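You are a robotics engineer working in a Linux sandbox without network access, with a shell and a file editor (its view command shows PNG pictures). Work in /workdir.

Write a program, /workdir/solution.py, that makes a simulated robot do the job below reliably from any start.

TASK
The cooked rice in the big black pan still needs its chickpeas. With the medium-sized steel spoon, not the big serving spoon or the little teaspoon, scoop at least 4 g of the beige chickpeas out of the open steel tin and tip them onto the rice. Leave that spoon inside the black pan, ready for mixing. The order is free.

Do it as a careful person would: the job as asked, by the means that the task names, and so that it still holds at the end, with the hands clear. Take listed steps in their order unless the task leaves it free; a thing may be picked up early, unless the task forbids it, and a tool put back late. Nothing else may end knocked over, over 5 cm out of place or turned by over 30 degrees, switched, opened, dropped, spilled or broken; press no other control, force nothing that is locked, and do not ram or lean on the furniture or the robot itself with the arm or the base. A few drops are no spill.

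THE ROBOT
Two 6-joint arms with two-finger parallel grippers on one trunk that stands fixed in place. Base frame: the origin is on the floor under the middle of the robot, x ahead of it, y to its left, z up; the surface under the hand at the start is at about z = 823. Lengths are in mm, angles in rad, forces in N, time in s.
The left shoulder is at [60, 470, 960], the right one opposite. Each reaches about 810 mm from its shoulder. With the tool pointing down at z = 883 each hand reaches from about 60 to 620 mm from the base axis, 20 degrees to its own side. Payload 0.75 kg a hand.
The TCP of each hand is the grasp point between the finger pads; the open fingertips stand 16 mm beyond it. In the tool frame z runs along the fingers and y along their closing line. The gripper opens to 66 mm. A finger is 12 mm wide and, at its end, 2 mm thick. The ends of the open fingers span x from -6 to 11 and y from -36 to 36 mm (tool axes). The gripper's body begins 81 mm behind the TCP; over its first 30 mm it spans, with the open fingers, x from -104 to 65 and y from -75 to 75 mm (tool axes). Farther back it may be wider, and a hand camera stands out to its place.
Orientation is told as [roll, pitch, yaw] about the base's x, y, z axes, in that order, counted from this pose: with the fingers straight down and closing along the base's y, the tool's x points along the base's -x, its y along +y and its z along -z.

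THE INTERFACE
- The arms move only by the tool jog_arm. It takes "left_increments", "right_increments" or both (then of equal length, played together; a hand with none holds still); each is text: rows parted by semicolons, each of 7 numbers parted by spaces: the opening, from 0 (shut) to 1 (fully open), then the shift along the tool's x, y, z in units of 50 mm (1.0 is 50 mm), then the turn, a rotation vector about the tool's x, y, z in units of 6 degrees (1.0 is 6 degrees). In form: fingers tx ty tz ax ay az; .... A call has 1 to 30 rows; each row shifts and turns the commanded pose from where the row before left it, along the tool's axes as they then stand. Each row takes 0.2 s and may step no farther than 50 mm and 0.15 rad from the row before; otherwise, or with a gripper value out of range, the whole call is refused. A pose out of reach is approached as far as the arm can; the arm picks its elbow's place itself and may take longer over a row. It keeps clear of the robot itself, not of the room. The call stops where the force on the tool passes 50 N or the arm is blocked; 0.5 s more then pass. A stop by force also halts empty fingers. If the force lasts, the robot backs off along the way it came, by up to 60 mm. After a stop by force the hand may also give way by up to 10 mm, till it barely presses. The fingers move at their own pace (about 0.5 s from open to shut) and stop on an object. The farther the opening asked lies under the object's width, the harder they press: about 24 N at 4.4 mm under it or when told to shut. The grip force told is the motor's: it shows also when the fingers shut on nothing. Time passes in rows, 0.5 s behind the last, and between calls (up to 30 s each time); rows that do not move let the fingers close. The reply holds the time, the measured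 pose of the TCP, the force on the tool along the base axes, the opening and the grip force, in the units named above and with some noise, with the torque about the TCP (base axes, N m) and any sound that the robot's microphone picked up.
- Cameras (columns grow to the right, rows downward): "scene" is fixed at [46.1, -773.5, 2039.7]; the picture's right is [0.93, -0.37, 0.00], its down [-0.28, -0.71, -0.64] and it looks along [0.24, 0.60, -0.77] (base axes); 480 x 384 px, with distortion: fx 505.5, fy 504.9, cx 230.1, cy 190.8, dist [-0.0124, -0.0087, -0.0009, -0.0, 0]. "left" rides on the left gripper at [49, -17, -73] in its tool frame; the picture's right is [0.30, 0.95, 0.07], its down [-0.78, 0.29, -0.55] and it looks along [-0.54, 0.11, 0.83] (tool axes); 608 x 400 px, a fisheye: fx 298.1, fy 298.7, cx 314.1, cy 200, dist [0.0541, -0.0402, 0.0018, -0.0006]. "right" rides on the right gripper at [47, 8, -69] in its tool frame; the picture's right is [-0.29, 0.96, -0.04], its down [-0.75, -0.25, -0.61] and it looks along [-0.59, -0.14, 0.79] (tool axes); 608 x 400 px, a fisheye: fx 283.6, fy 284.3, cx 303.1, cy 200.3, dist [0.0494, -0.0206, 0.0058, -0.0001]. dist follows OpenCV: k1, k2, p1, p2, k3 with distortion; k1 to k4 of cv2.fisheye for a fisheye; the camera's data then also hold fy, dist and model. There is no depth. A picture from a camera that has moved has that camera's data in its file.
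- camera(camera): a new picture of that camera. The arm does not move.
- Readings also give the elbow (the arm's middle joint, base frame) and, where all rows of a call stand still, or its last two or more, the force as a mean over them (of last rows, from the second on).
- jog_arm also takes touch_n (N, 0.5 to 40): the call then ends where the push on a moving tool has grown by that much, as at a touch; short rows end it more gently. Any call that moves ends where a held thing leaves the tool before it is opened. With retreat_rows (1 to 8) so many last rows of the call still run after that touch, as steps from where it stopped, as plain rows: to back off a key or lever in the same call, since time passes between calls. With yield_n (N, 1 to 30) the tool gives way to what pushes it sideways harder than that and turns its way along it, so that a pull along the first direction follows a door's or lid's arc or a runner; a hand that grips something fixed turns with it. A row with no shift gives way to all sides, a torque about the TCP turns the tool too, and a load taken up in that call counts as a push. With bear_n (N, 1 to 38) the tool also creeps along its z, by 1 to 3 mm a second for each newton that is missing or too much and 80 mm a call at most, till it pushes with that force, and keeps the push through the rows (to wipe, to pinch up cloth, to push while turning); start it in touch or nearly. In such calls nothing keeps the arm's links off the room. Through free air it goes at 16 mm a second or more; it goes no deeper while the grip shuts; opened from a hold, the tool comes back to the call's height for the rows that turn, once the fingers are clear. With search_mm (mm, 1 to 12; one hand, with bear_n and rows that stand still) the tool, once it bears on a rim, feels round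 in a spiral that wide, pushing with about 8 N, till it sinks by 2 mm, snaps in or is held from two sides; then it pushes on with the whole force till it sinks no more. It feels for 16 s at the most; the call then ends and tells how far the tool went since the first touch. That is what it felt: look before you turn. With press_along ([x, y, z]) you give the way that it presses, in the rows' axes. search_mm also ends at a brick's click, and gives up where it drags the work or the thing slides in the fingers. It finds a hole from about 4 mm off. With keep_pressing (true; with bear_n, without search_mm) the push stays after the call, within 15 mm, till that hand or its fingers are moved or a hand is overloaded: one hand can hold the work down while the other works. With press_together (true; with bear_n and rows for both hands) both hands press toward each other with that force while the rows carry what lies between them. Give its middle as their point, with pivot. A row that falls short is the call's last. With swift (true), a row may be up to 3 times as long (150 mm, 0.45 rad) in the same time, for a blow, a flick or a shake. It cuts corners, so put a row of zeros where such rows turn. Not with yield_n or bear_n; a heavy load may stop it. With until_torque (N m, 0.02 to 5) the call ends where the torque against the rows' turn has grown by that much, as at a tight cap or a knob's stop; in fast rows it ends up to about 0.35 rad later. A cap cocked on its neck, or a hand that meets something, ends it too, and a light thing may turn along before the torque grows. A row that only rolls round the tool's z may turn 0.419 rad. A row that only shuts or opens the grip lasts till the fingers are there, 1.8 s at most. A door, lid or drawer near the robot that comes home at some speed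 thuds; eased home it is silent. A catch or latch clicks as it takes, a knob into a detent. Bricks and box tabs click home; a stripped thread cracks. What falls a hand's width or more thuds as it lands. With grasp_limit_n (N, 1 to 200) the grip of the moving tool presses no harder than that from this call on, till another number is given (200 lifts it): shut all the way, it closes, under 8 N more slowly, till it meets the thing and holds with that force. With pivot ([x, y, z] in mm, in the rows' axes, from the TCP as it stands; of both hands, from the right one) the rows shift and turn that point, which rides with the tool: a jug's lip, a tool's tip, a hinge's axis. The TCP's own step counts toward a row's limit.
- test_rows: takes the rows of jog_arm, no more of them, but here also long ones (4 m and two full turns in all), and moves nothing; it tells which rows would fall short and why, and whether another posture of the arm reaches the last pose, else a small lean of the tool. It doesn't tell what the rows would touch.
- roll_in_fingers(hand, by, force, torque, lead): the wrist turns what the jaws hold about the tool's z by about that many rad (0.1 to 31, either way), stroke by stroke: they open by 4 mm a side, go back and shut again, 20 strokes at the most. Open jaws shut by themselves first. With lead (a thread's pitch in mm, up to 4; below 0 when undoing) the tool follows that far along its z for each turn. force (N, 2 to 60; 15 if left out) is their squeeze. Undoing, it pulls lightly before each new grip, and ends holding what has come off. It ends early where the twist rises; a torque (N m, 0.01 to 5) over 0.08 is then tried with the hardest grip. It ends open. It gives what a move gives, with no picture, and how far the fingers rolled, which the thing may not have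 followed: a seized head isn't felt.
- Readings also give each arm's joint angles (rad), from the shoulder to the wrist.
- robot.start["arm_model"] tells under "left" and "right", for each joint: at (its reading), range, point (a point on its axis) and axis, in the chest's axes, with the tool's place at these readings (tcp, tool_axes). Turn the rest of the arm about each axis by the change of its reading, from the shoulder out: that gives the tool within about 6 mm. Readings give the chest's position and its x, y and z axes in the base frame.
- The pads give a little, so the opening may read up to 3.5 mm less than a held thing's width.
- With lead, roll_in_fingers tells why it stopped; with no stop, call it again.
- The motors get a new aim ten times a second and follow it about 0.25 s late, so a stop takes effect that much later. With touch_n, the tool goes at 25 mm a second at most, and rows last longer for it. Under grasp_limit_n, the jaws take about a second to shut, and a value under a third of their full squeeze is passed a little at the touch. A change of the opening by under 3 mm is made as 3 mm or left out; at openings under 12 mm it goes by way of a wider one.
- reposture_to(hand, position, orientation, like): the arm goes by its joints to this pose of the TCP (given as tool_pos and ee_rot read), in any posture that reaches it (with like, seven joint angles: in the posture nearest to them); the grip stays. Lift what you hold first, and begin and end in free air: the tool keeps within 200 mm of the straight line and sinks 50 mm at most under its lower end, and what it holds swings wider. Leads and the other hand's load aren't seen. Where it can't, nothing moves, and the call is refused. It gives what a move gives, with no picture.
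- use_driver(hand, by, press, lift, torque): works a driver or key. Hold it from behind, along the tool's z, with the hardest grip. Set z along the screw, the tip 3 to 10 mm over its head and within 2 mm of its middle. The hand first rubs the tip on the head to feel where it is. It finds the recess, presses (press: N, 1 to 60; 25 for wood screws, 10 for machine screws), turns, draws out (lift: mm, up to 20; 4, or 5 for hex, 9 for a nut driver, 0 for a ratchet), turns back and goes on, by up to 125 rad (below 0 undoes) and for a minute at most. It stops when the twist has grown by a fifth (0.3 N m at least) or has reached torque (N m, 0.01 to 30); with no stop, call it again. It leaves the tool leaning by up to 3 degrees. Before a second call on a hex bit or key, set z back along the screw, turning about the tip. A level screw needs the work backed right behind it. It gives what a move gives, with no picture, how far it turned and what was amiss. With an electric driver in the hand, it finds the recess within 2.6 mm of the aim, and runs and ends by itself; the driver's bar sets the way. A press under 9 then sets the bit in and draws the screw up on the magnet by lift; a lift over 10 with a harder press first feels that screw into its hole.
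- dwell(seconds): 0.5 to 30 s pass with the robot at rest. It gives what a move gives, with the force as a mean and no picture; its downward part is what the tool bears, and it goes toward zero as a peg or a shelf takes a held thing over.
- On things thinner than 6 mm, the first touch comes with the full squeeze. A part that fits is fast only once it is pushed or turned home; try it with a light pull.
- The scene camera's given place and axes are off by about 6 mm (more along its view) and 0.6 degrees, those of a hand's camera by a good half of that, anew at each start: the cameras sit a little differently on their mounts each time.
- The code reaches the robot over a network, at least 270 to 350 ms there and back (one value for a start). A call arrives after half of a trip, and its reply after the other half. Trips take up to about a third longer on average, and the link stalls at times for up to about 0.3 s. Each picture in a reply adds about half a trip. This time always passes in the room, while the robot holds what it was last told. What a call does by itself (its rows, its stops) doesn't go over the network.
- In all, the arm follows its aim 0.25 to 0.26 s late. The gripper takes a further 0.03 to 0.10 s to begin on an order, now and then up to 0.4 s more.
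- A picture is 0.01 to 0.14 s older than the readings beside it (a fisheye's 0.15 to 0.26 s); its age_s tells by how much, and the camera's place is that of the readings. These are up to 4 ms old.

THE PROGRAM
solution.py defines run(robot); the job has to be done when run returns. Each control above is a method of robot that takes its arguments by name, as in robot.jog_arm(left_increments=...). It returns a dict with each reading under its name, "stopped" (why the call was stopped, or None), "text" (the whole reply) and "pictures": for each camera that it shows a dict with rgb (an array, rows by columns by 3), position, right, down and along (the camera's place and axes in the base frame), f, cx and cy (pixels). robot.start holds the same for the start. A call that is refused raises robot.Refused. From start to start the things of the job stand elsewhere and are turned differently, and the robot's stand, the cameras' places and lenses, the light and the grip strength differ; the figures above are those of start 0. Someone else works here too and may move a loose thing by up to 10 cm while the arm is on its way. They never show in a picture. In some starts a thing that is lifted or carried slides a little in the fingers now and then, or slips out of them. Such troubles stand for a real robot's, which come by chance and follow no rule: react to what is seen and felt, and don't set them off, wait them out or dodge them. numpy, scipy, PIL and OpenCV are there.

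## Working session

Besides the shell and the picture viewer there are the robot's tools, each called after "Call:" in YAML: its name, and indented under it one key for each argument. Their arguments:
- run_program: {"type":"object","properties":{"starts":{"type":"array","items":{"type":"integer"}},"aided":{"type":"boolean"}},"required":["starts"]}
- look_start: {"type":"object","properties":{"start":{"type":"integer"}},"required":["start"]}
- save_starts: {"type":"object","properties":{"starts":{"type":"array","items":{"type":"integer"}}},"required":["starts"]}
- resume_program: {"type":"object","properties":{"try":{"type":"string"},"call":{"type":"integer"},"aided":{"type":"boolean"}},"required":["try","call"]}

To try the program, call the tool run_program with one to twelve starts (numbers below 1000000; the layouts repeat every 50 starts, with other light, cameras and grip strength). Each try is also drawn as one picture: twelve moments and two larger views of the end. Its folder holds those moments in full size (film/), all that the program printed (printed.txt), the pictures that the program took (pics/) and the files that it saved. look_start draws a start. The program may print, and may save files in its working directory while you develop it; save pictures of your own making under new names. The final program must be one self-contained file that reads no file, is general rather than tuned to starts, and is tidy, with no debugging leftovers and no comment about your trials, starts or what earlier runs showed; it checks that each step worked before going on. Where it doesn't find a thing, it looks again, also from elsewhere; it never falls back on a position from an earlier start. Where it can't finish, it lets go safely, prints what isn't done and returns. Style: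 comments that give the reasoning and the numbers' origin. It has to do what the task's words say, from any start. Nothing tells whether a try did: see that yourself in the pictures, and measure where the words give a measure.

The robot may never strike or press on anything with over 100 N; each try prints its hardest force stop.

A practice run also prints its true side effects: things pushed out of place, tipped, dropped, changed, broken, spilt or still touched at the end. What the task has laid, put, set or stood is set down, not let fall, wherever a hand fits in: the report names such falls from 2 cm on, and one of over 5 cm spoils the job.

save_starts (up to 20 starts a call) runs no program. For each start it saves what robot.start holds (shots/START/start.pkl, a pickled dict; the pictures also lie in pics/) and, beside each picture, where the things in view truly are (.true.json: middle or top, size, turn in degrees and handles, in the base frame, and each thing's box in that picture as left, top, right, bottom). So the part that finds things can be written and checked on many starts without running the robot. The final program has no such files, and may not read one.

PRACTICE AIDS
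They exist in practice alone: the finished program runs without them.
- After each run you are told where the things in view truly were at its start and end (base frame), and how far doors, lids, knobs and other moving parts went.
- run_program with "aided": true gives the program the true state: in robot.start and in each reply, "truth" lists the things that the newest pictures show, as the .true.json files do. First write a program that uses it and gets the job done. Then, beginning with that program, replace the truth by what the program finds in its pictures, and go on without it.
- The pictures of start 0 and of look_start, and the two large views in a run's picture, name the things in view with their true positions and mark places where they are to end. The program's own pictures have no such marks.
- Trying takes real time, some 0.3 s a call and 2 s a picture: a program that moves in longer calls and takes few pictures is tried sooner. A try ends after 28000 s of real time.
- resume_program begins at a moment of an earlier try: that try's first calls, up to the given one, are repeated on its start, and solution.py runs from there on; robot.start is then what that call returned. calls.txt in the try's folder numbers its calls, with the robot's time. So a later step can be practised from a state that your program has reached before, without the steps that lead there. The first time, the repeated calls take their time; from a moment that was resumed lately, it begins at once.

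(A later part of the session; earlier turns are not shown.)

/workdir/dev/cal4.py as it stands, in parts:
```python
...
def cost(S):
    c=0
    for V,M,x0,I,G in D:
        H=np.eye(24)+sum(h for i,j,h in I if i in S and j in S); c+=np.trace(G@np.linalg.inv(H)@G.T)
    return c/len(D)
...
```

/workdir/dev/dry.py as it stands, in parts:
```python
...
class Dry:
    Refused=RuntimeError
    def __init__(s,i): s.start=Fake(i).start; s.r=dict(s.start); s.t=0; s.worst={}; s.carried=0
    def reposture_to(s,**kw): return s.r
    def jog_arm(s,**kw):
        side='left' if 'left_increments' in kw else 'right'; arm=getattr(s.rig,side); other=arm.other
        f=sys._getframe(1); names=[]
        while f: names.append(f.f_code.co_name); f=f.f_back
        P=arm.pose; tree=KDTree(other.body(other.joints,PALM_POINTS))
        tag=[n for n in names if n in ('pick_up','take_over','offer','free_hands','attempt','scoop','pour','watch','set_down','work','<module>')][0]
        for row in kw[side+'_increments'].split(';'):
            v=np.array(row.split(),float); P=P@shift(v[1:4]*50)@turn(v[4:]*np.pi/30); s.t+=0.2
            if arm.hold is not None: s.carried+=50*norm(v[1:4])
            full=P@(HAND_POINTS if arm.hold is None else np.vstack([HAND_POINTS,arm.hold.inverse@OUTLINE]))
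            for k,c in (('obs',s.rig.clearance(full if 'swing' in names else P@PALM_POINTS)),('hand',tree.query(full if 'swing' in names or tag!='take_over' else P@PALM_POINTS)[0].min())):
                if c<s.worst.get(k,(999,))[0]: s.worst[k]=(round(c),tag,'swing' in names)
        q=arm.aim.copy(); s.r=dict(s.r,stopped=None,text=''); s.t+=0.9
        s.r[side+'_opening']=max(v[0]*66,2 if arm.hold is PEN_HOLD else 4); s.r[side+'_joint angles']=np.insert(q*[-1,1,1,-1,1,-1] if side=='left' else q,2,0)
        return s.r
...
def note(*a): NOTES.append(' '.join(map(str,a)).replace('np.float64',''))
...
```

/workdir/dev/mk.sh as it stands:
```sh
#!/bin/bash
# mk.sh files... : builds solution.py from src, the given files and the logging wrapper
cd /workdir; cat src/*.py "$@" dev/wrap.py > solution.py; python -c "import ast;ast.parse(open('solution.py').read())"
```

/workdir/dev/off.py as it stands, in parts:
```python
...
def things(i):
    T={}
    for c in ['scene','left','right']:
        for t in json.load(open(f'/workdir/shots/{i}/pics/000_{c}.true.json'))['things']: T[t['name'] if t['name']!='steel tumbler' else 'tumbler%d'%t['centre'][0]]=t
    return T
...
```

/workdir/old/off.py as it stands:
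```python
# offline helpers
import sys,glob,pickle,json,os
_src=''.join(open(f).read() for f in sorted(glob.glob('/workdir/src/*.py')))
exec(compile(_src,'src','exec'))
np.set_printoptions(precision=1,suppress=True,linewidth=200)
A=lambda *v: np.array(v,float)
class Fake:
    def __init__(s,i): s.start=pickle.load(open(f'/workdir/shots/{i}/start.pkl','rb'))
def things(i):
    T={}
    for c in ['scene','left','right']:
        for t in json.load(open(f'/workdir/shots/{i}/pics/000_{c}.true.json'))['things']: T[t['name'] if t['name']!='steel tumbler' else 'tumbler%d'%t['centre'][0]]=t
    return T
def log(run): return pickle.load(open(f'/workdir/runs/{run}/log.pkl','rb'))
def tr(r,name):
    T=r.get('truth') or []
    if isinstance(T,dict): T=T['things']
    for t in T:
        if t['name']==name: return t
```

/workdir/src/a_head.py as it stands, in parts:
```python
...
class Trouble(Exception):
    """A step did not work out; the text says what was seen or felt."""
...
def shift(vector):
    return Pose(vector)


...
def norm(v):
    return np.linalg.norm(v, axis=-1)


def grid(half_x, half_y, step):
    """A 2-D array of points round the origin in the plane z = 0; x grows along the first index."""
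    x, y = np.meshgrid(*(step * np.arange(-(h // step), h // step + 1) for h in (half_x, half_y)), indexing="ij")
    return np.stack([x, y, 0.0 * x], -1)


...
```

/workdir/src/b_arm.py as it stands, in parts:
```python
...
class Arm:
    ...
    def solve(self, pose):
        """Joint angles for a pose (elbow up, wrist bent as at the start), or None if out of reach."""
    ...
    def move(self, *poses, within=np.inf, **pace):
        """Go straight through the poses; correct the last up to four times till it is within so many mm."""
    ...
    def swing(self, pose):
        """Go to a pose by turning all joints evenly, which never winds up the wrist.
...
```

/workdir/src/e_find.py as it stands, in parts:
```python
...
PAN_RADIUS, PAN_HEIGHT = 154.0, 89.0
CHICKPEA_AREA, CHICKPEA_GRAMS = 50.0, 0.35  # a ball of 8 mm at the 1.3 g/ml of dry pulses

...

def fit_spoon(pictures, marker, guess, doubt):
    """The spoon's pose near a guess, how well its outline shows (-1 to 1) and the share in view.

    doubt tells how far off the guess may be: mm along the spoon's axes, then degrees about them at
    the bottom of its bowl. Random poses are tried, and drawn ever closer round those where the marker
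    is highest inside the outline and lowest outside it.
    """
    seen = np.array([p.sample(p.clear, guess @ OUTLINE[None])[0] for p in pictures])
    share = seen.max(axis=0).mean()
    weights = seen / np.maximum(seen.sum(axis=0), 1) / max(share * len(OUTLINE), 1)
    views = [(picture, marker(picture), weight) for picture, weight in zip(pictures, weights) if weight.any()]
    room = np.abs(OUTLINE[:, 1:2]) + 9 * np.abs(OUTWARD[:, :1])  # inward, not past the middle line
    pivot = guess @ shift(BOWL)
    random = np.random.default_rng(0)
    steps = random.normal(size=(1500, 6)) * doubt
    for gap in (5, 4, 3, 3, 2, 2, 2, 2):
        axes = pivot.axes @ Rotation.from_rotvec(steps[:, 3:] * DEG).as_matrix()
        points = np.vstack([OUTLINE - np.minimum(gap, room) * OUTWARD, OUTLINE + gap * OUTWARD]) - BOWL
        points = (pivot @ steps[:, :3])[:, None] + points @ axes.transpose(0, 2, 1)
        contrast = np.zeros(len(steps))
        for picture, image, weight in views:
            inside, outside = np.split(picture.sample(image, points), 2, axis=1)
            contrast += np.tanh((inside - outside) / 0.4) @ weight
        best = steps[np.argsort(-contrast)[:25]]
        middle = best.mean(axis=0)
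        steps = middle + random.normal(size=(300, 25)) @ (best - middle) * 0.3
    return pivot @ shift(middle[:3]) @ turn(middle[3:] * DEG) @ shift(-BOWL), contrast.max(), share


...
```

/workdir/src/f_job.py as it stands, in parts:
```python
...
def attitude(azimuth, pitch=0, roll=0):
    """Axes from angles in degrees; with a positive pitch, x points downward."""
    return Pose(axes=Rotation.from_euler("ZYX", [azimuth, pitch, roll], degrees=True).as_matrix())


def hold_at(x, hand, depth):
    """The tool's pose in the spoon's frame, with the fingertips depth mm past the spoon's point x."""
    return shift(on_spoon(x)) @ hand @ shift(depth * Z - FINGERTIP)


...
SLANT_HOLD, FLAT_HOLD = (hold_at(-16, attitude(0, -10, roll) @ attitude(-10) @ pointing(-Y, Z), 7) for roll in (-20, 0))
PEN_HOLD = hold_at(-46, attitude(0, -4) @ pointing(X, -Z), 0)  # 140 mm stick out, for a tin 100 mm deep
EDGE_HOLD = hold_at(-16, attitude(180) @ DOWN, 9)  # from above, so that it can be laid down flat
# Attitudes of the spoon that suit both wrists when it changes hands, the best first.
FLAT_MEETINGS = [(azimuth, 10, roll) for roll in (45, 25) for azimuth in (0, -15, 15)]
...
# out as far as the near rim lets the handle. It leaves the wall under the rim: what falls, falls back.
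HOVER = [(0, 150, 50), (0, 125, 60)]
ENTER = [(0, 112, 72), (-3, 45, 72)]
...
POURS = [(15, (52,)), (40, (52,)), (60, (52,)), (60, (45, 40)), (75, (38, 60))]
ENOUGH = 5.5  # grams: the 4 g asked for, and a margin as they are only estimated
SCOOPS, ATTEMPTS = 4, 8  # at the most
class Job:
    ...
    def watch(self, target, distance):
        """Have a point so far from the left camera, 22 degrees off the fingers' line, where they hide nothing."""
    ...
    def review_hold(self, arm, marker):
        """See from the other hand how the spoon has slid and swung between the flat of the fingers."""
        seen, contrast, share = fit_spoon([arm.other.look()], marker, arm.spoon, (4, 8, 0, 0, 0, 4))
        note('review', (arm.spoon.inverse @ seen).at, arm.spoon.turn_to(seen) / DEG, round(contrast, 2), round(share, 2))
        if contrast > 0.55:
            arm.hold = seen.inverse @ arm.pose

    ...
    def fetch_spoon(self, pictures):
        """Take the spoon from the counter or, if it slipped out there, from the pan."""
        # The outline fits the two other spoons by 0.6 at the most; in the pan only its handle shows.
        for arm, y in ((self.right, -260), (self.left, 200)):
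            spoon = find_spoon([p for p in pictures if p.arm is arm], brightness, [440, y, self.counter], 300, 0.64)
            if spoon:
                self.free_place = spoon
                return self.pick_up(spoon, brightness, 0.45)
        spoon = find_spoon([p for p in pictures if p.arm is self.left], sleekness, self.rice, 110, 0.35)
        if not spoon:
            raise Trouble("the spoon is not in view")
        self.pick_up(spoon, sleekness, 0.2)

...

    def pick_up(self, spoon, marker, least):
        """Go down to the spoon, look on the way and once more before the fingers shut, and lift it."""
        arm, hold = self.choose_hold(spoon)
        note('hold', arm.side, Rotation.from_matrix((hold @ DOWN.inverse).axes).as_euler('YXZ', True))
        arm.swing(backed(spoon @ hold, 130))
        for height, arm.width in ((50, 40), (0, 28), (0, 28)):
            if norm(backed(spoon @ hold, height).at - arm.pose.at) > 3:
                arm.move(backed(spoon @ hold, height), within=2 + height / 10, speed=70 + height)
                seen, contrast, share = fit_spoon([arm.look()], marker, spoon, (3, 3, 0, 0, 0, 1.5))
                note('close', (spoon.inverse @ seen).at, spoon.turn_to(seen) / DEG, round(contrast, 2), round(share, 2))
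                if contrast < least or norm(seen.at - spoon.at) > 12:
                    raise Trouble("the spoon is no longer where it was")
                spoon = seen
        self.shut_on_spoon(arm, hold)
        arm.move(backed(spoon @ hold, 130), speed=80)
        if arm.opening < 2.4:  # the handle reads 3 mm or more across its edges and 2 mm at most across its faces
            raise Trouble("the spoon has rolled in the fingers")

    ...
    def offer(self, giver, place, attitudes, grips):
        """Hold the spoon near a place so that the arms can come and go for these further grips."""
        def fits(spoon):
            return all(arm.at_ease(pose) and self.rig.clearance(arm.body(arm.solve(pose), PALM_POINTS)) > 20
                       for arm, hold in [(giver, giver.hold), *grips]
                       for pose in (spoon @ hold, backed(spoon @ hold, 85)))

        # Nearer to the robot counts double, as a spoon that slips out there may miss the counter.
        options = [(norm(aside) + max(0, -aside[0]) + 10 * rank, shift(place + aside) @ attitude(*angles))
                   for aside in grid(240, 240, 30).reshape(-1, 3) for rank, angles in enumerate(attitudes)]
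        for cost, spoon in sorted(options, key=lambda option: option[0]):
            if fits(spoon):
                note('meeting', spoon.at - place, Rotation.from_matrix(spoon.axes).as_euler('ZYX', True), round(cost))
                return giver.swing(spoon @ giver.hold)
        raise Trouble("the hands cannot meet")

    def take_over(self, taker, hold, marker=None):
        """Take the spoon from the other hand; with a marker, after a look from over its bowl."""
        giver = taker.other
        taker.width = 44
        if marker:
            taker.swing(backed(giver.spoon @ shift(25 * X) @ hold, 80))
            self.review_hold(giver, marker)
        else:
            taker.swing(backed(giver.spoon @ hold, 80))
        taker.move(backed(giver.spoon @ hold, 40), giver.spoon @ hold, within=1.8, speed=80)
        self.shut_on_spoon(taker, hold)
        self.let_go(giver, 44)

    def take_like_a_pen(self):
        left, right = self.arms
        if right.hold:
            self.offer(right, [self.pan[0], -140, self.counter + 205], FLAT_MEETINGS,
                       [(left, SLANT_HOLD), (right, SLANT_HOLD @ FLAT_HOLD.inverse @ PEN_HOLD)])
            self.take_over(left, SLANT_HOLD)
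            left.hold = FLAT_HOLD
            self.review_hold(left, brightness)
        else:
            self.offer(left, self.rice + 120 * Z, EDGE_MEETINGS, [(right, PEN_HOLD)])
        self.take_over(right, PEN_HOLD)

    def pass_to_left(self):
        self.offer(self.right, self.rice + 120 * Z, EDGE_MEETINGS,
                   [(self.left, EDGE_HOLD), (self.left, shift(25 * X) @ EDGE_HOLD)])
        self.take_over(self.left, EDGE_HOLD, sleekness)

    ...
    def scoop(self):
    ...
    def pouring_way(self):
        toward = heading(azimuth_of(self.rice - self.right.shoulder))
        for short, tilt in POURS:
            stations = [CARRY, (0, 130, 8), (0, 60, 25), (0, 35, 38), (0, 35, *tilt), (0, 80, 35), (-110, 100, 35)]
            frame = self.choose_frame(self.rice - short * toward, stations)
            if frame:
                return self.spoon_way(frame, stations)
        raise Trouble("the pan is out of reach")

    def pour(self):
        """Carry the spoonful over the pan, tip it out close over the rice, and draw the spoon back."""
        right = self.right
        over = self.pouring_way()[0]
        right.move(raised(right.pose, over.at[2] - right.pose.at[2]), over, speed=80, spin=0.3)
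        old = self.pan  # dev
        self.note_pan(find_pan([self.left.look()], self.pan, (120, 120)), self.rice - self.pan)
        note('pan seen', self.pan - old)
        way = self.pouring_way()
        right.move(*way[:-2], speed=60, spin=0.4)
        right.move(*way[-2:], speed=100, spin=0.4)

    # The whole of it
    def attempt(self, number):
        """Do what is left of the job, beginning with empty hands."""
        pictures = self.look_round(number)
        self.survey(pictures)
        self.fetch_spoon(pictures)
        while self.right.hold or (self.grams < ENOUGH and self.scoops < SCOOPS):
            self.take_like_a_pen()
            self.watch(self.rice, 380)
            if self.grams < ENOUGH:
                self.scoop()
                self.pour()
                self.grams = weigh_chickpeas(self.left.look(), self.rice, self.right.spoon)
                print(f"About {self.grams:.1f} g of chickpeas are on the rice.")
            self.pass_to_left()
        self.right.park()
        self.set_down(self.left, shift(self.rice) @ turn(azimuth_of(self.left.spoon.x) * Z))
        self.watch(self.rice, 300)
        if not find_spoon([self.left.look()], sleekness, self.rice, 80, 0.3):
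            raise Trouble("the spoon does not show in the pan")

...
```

```bash
cd /workdir && python - <<'E'
p='src/f_job.py'; s=open(p).read()
def rep(a,b,n=1):
    global s
    assert s.count(a)>=1,a
    s=s.replace(a,b)
rep("hold_at(-46, attitude(0, -4) @","hold_at(-46, attitude(0, -8.5) @")
old=s[s.index("HOVER = ["):s.index("ENOUGH =")]
new='''HOVER = [(-8, 143, 55), (-8, 119, 65)]
ENTER = [(-10, 108, 76), (-12, 42, 76)]
DIG = [(-10, 25, 74), (-2, 13, 70), (15, 11, 61), (30, 13, 54), (32, 24, 49), (34, 42, 40), (36, 66, 24),
       (36, 74, 18), (25, 79, 16), (23, 89, 10), (21, 114, 2)]
LEAVE = [(11, 154, -2), (0, 190, -2)]
CARRY = (0, 180, -2)  # over the rice; the hand hangs 105 mm lower than the tip and still clears the tin
# How far short of the pan's middle to pour, as the rice reaches 120 mm from it, and at which pitch. The
# arm's reach allows no pitch that gets all chickpeas over the lip, so the spoon is then rolled on its side.
POURS = [(20, 56), (45, 56), (60, 50), (70, 42), (80, 35)]
'''
s=s.replace(old,new)
rep("""        for short, tilt in POURS:
            stations = [CARRY, (0, 130, 8), (0, 60, 25), (0, 35, 38), (0, 35, *tilt), (0, 80, 35), (-110, 100, 35)]
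""","""        for short, pitch in POURS:
            stations = [CARRY, (0, 120, 12), (0, 50, 30), (0, 30, pitch), (0, 35, pitch, 80), (0, 60, 38), (-90, 90, 38)]
""")
rep("""        right.move(*way[:-2], speed=60, spin=0.4)
        right.move(*way[-2:], speed=100, spin=0.4)
""","""        right.move(*way[:4], speed=60, spin=0.4)
        right.move(*way[4:], speed=120, spin=0.9)  # briskly, as a spoon on its side creeps round in the grip
""")
rep("shift(25 * X)","OVER_BOWL")
rep("# Attitudes of the spoon that suit","OVER_BOWL = shift(70 * X)  # from there the camera, which looks backward, sees the spoon up to its tip\n# Attitudes of the spoon that suit")
rep("arm.spoon, (4, 8, 0, 0, 0, 4))","arm.spoon, (5, 12, 0, 0, 0, 6))")
rep("if contrast > 0.55:","if contrast > PLAIN_FIT[marker]:")
rep("brightness, 0.45)","brightness)"); rep("sleekness, 0.2)","sleekness)"); rep("def pick_up(self, spoon, marker, least)","def pick_up(self, spoon, marker)")
rep("contrast < least or","contrast < PLAIN_FIT[marker] or")
open(p,'w').write(s)
p='src/e_find.py'; s=open(p).read()
rep("def fit_spoon(","PLAIN_FIT = {brightness: 0.48, sleekness: 0.25}  # an outline that shows less well may fit by chance\n\n\ndef fit_spoon(")
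rep("CHICKPEA_AREA, CHICKPEA_GRAMS = 50.0, 0.35  # a ball of 8 mm at the 1.3 g/ml of dry pulses","CHICKPEA_AREA, CHICKPEA_GRAMS = 50.0, 0.45  # one chickpea is 8 mm across and weighs 0.5 g; rounded down")
open(p,'w').write(s)
E
export OMP_NUM_THREADS=1; (TWICE=1 python dev/dry.py "range(20)" v > /tmp/d1.txt &  TWICE=1 python dev/dry.py "range(20,40)" v > /tmp/d2.txt; wait); cat /tmp/d1.txt /tmp/d2.txt | grep -v "42, 76\|>>\|hold\|^    rest (0, 0) 0 0" | awk '/^[0-9]/{printf "\n%s", $0; n=0; next} {n++; if(n>=2&&n<=3|| /rest/) printf " |%s", $0}' | sed "s/  */ /g; s/'//g; s/{obs: (10, scoop, False), hand: (32, take_over, False)}//; s/way \[[^]]*\]//"
```

```text
0 ok 213 2595 {obs: (8, scoop, False), hand: (34, take_over, False)} 4 |  -15 (0, 30, 35) | meeting [-60. -90. 0.] [40. 20. 0.] 168
1 ok 220 3204 {obs: (8, scoop, False), hand: (16, pour, False)} 3 |  -25 (0, 30, 56) | meeting [ 0. 30. 0.] [70. 35. -0.] 110
2 ok 254 3366 {obs: (8, scoop, False), hand: (20, pour, False)} 3 |  -25 (0, 30, 56) | meeting [ 0. 90. 0.] [70. 20. 0.] 120 | rest (0, 0) 0 20
3 ok 202 3069 {obs: (8, scoop, False), hand: (16, pour, False)} 3 |  -25 (0, 30, 56) | meeting [ 0. 60. 0.] [70. 35. -0.] 140 | rest (0, 0) 0 40
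4 ok 213 2666 {obs: (8, scoop, False), hand: (34, take_over, False)} 3 |  -15 (0, 30, 35) | meeting [ 0. -120. 0.] [40. 20. 0.] 120
5 ok 209 2506 {obs: (8, scoop, False), hand: (34, take_over, False)} 4 |  -15 (0, 30, 42) | meeting [-90. -60. 0.] [70. 35. -0.] 278 | rest (0, 0) 0 20
6 ok 262 3553 {obs: (8, scoop, False), hand: (15, take_over, False)} 4 |  -15 (0, 30, 50) | meeting [ 0. -90. 0.] [70. 20. 0.] 120
7 ok 210 3058 {obs: (8, scoop, False), hand: (34, take_over, False)} 3 |  -15 (0, 30, 56) | meeting [0. 0. 0.] [70. 35. -0.] 80
8 ok 220 3327 {obs: (8, scoop, False), hand: (17, pour, False)} 3 |  -25 (0, 30, 56) | meeting [0. 0. 0.] [70. 35. -0.] 80
9 ok 213 3120 {obs: (8, scoop, False), hand: (19, pour, False)} 3 |  -15 (0, 30, 56) | meeting [0. 0. 0.] [70. 35. -0.] 80
10 ok 214 2923 {obs: (8, scoop, False), hand: (34, take_over, False)} 3 |  -15 (0, 30, 56) | meeting [-30. 0. 0.] [40. 35. 0.] 110
11 ok 211 2959 {obs: (8, scoop, False), hand: (20, pour, False)} 3 |  -25 (0, 30, 56) | meeting [-30. 0. 0.] [40. 35. 0.] 110
12 ok 220 3033 {obs: (8, scoop, False), hand: (32, pour, False)} 3 |  -15 (0, 30, 56) | meeting [-30. 0. 0.] [40. 35. 0.] 110
13 ok 215 3209 {obs: (8, scoop, False), hand: (37, take_over, False)} 3 |  -25 (0, 30, 50) | meeting [ 0. -30. 0.] [70. 35. -0.] 110
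14 ok 221 3118 {obs: (8, scoop, False), hand: (29, pour, False)} 3 |  -15 (0, 30, 56) | meeting [-30. 0. 0.] [70. 35. -0.] 140
15 ok 223 3094 {obs: (8, scoop, False), hand: (34, take_over, False)} 3 |  -25 (0, 30, 56) | meeting [30. 30. 0.] [40. 20. 0.] 42
16 ok 218 3106 {obs: (8, scoop, False), hand: (34, take_over, False)} 3 |  -15 (0, 30, 56) | meeting [0. 0. 0.] [70. 35. -0.] 80
17 ok 213 2563 {obs: (8, scoop, False), hand: (34, take_over, False)} 3 |  -25 (0, 30, 42) | meeting [ 0. -120. 0.] [40. 20. 0.] 120
18 ok 208 2753 {obs: (8, scoop, False), hand: (34, take_over, False)} 4 |  -15 (0, 30, 35) | meeting [-90. -90. 0.] [70. 35. -0.] 297
19 ok 216 3237 {obs: (8, scoop, False), hand: (34, take_over, False)} 3 |  -15 (0, 30, 56) | meeting [0. 0. 0.] [70. 35. -0.] 80
20 ok 215 3146 {obs: (8, scoop, False), hand: (33, watch, True)} 3 |  -25 (0, 30, 56) | meeting [ 0. 30. 0.] [40. 35. 0.] 80
21 ok 209 3281 {obs: (8, scoop, False), hand: (13, pour, False)} 3 |  -25 (0, 30, 56) | meeting [-30. 0. 0.] [70. 35. -0.] 140 | rest (0, 0) 0 20
22 ok 208 2752 {obs: (8, scoop, False), hand: (18, pour, False)} 3 |  -15 (0, 30, 56) | meeting [-30. 0. 0.] [70. 35. -0.] 140 | rest (0, 0) 0 20
23 ok 211 2671 {obs: (8, scoop, False), hand: (34, take_over, False)} 4 |  -15 (0, 30, 35) | meeting [-120. -90. 0.] [70. 35. -0.] 350 | rest (0, 0) 0 40
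24 ok 209 2899 {obs: (8, scoop, False), hand: (34, take_over, False)} 3 |  -15 (0, 30, 56) | meeting [0. 0. 0.] [70. 35. -0.] 80
25 ok 209 2981 {obs: (8, scoop, False), hand: (34, take_over, False)} 3 |  -15 (0, 30, 56) | meeting [0. 0. 0.] [70. 35. -0.] 80
26 ok 204 3125 {obs: (8, scoop, False), hand: (26, pour, False)} 2 |  -25 (0, 30, 56) | meeting [-30. 0. 0.] [40. 35. 0.] 110
27 ok 253 2968 {obs: (8, scoop, False), hand: (34, take_over, False)} 4 |  -25 (0, 30, 42) | meeting [-60. -60. 0.] [70. 20. 0.] 175
28 ok 221 3110 {obs: (8, scoop, False), hand: (29, pour, False)} 3 |  -15 (0, 30, 56) | meeting [-30. 0. 0.] [70. 35. -0.] 140 | rest (0, 0) 0 20
29 ok 215 3358 {obs: (3, set_down, True), hand: (9, pour, False)} 4 |  -25 (0, 30, 56) | meeting [-30. 90. 0.] [70. 35. -0.] 205 | rest (0, 0) -30 40
30 ok 255 3527 {obs: (8, scoop, False), hand: (15, pour, False)} 3 |  -25 (0, 30, 56) | meeting [ 0. 60. 0.] [70. 20. 0.] 90
31 ok 219 3039 {obs: (8, scoop, False), hand: (19, pour, False)} 3 |  -25 (0, 30, 56) | meeting [-30. 0. 0.] [40. 35. 0.] 110
32 ok 208 2892 {obs: (8, scoop, False), hand: (34, take_over, False)} 3 |  -25 (0, 30, 50) | meeting [0. 0. 0.] [70. 35. -0.] 80
33 ok 213 2564 {obs: (8, scoop, False), hand: (34, take_over, False)} 3 |  -15 (0, 30, 50) | meeting [-30. -90. 0.] [40. 20. 0.] 125
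34 ok 200 2663 {obs: (8, scoop, False), hand: (34, take_over, False)} 3 |  -15 (0, 30, 50) | meeting [-30. -30. 0.] [70. 35. -0.] 152
35 ok 214 3125 {obs: (8, scoop, False), hand: (16, take_over, False)} 3 |  -25 (0, 30, 50) | meeting [-60. 0. 0.] [70. 35. -0.] 200 | rest (0, 0) 0 40
36 ok 219 2901 {obs: (8, scoop, False), hand: (33, pour, False)} 3 |  -15 (0, 30, 56) | meeting [0. 0. 0.] [70. 35. -0.] 80
37 ok 219 3175 {obs: (8, scoop, False), hand: (21, pour, False)} 3 |  -25 (0, 30, 56) | meeting [30. 0. 0.] [70. 35. -0.] 110
38 ok 205 2806 {obs: (8, scoop, False), hand: (33, pour, False)} 3 |  -15 (0, 30, 56) | meeting [0. 0. 0.] [70. 35. -0.] 80
39 ok 226 3388 {obs: (8, scoop, False), hand: (15, pour, False)} 3 |  -25 (0, 30, 56) | meeting [0. 0. 0.] [70. 35. -0.] 80
```

```bash
cd /workdir && python - <<'E'
p='src/f_job.py'; s=open(p).read()
def rep(a,b,n=1):
    global s
    assert s.count(a)>=1,a
    s=s.replace(a,b)
old=s[s.index("        # Nearer to the robot counts double"):s.index('        raise Trouble("the hands cannot meet")')]
new='''        def cost(spoon):
            """Nearer to the robot counts double, as a spoon that slips out there may miss the counter."""
            q, aside = giver.solve(spoon @ giver.hold), spoon.at - place
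            return np.inf if q is None else norm(aside) + max(0, -aside[0]) + 50 * abs(q - giver.joints).max()

        for spoon in sorted((shift(place + aside) @ attitude(*angles) for aside in grid(210, 210, 30).reshape(-1, 3)
                             for angles in attitudes), key=cost):
            if fits(spoon):
                note('meeting', spoon.at - place, Rotation.from_matrix(spoon.axes).as_euler('ZYX', True), round(cost(spoon)))
                return giver.swing(spoon @ giver.hold)
'''
s=s.replace(old,new)
rep("""            self.watch(self.rice, 380)
            if self.grams < ENOUGH:
                self.scoop()
                self.pour()
""","""            self.watch(self.rice, 440)
            if self.grams < ENOUGH:
                self.scoop()
                self.pour()
                self.watch(self.rice, 330)
""")
open(p,'w').write(s)
p='dev/dry.py'; s=open(p).read()
rep("""            if arm.hold is not None: s.carried+=50*norm(v[1:4])
""","""            if arm.hold is not None:
                s.carried+=50*norm(v[1:4]); S=P@arm.hold.inverse
                if tag!='pick_up' and s.edge is not None:
                    for k,c in (('up',100*S.z[2] if tag!='pour' else 100),('x',S.at[0]-s.edge),('low',-S.at[2]+820)):
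                        if c<s.worst.get(k,(999,))[0]: s.worst[k]=(round(c),tag)
""")
rep("s.carried=0","s.carried=0; T=things(i); s.edge=min(T[k]['centre'][0]-r for k,r in (('black cooking pan',154),('spoon',20),('chickpea tin',42)))")
open(p,'w').write(s)
E
cat > dev/dry.sh <<'E'
#!/bin/bash
cd /workdir; export OMP_NUM_THREADS=1; (python dev/dry.py "range(20)" v > /tmp/d1.txt &  python dev/dry.py "range(20,40)" v > /tmp/d2.txt; wait)
cat /tmp/d1.txt /tmp/d2.txt | grep -v "way\|>>\|hold\|^    rest (0, 0) 0 0" | awk '/^[0-9]/{printf "\n%s", $0; n=0; next} {n++; if(n<=2|| /rest/) printf " |%s", $0}' | sed "s/  */ /g; s/'//g; s/obs: (8, scoop, False), //; s/hand: (3., take_over, False)//; s/meeting//g; s/[][{}().:,]//g; s/False//g; s/  */ /g"
E
chmod +x dev/dry.sh; dev/dry.sh
```

```text
0 ok 144 1405 up 24 scoop x -56 pour low -216 scoop 3 | -90 30 0 -0 10 25 359 | -60 -90 0 40 20 0 201
1 ok 150 1661 up 24 scoop x -60 pour low -214 scoop 2 | -60 30 0 -0 10 25 348 | -60 0 0 40 35 0 141
2 ok 144 1659 hand 31 offer True up 24 scoop x -86 pour low -221 scoop 2 | -60 30 0 -0 10 25 257 | -60 60 0 40 35 0 173 | rest 0 0 0 20
3 ok 134 1720 up 24 scoop x -91 pour low -220 scoop 2 | -30 30 0 15 10 45 117 | 0 60 0 70 35 -0 202 | rest 0 0 0 40
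4 ok 144 1511 up 24 scoop x -39 pour low -205 scoop 2 | -30 30 0 -0 10 25 257 | 0 -120 0 40 20 0 152
5 ok 143 1409 up 24 scoop x -91 pour low -205 scoop 2 | -180 30 0 -0 10 25 490 | -90 -60 0 70 35 -0 298 | rest 0 0 0 20
6 ok 148 1745 hand 15 take_over up 24 scoop x -38 pour low -220 scoop 2 | 0 30 0 15 10 45 249 | -30 -30 0 55 35 -0 117
7 ok 141 1636 up 24 scoop x -32 pour low -212 scoop 2 | -60 30 0 -0 10 25 195 | 0 0 0 70 35 -0 108
8 ok 149 1761 up 24 scoop x -70 pour low -245 offer 2 | -60 30 0 -0 10 25 339 | 0 0 0 70 35 -0 144
9 ok 144 1674 up 24 scoop x -56 pour low -207 scoop 2 | -90 30 0 -0 10 25 299 | 0 0 0 70 35 -0 121
10 ok 144 1512 up 24 scoop x -46 pour low -207 scoop 2 | -30 0 0 15 10 25 96 | -30 0 0 40 35 0 109
11 ok 141 1496 up 24 scoop x -72 pour low -206 scoop 2 | -30 0 0 15 10 25 95 | -30 0 0 40 35 0 85
12 ok 150 1642 up 24 scoop x -40 pour low -216 scoop 2 | 0 30 0 15 10 45 267 | -30 0 0 40 35 0 100
13 ok 145 1646 up 24 scoop x -32 pour low -207 scoop 2 | -90 0 0 -0 10 25 257 | 0 -30 0 70 35 -0 145
14 ok 152 1653 up 24 scoop x -8 pour low -209 scoop 3 | -120 30 0 -0 10 25 488 | -30 0 0 70 35 -0 184
15 ok 155 1605 up 24 scoop x -56 pour low -222 scoop 2 | 0 0 0 -0 10 25 250 | 0 0 0 40 35 0 27
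16 ok 149 1641 up 24 scoop x -59 pour low -213 scoop 2 | -30 30 0 15 10 45 308 | 0 0 0 70 35 -0 114
17 ok 145 1446 up 24 scoop x -73 pour low -215 scoop 2 | 30 30 0 15 10 45 246 | 0 -60 0 55 35 -0 108
18 ok 141 1532 up 24 scoop x -85 pour low -213 scoop 3 | -180 30 0 -0 10 25 385 | -90 -90 0 70 35 -0 309
19 ok 147 1729 up 24 scoop x -40 pour low -206 scoop 2 | -60 30 0 -0 10 25 304 | 0 0 0 70 35 -0 106
20 ok 145 1667 hand 33 watch True up 24 scoop x -68 pour low -214 scoop 2 | 0 30 0 -0 10 25 174 | 0 30 0 40 35 0 62
21 ok 140 1865 up 24 scoop x -38 pour low -222 scoop 3 | -30 60 0 15 10 45 153 | 0 60 0 70 35 -0 181 | rest 0 0 0 20
22 ok 141 1490 up 24 scoop x -63 pour low -216 scoop 2 | -120 0 0 15 10 25 265 | -30 0 0 70 35 -0 186 | rest 0 0 0 20
23 ok 143 1460 up 24 scoop x -58 pour low -216 scoop 3 | -210 30 0 -0 10 25 545 | -120 -90 0 70 35 -0 367 | rest 0 0 0 40
24 ok 141 1513 up 24 scoop x -63 pour low -204 scoop 2 | -90 30 0 -0 10 25 274 | 0 0 0 70 35 -0 113
25 ok 139 1567 up 24 scoop x -59 pour low -219 scoop 2 | -30 30 0 15 10 45 113 | 0 0 0 70 35 -0 108
26 ok 133 1607 up 24 scoop x -68 pour low -222 scoop 1 | 0 0 0 15 10 45 40 | -30 0 0 40 35 0 85
27 ok 141 1505 up 24 scoop x -105 pour low -210 scoop 3 | -120 30 0 -0 10 25 269 | -30 -60 0 70 35 -0 209
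28 ok 152 1640 up 24 scoop x -43 scoop low -212 scoop 3 | -120 30 0 -0 10 25 467 | -30 0 0 70 35 -0 183 | rest 0 0 0 20
29 ok 145 1812 obs 3 set_down True hand 5 offer True up 24 scoop x -71 pour low -206 scoop 3 | -120 30 0 -0 10 25 345 | -30 90 0 70 35 -0 241 | rest 0 0 -30 40
30 ok 145 1738 up 24 scoop x -55 pour low -208 scoop 2 | -30 0 0 15 10 25 141 | 0 30 0 70 35 -0 169
31 ok 149 1549 up 24 scoop x -73 pour low -205 scoop 2 | -30 30 0 -0 10 25 295 | -30 0 0 40 35 0 85
32 ok 141 1573 up 24 scoop x -93 pour low -213 scoop 2 | -60 30 0 -0 10 25 197 | 0 0 0 70 35 -0 109
33 ok 145 1430 up 24 scoop x -45 pour low -210 scoop 2 | -30 30 0 -0 10 25 217 | -30 -30 0 55 35 -0 120
34 ok 133 1442 up 24 scoop x -77 pour low -203 scoop 2 | -90 0 0 15 10 45 220 | -30 -30 0 70 35 -0 183
35 ok 144 1659 hand 16 take_over up 24 scoop x -77 pour low -212 scoop 2 | -150 0 0 15 10 45 471 | -60 30 0 70 35 -0 239 | rest 0 0 0 40
36 ok 152 1566 up 24 scoop x -70 pour low -208 scoop 3 | -90 30 0 -0 10 25 429 | 0 0 0 70 35 -0 118
37 ok 149 1703 up 24 scoop x -74 pour low -218 scoop 2 | -30 30 0 -0 10 25 272 | -30 30 0 40 35 0 104
38 ok 140 1559 hand 31 take_over True up 24 scoop x -44 pour low -214 scoop 2 | 0 30 0 15 10 45 74 | -30 30 0 40 35 0 119
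39 ok 156 1854 up 24 scoop x -77 pour low -215 scoop 2 | -60 30 0 -0 10 25 396 | 0 0 0 70 35 -0 131
```

```bash
cd /workdir && python - <<'E'
p='src/f_job.py'; s=open(p).read()
def rep(a,b,n=1):
    global s
    assert s.count(a)>=1,a
    s=s.replace(a,b)
rep("                self.watch(self.rice, 330)\n","")
rep("self.watch(self.rice, 440)","self.watch(self.rice, 410)")
rep("(0, 60, 38), (-90, 90, 38)]","(0, 50, 38), (-20, 100, 35)]")
open(p,'w').write(s)
E
dev/dry.sh | sed 's/up 24 scoop //; s/ |.*//; s/low -2.. scoop//' | grep "hand\|obs\|FAIL\|x -[4-9]"; dev/mk.sh
```

```text
6 ok 145 1637 hand 15 take_over x -38 pour low -234 pour 2
8 ok 147 1624 x -43 scoop low -232 pour 2
14 ok 149 1562 x -8 pour low -226 pour 2
16 ok 146 1539 x -42 pour low -230 pour 2
18 ok 138 1404 x -45 pour low -231 pour 2
19 ok 144 1624 x -40 pour low -222 pour 2
20 ok 142 1558 hand 30 watch True x 27 scoop low -231 pour 2
23 ok 141 1330 x -46 scoop low -234 pour 2
28 ok 149 1549 x -43 scoop low -229 pour 2
29 ok 142 1676 obs 1 offer True hand 29 pour x -48 scoop low -223 pour 3
35 ok 141 1554 hand 16 take_over x -48 pour low -229 pour 2
```

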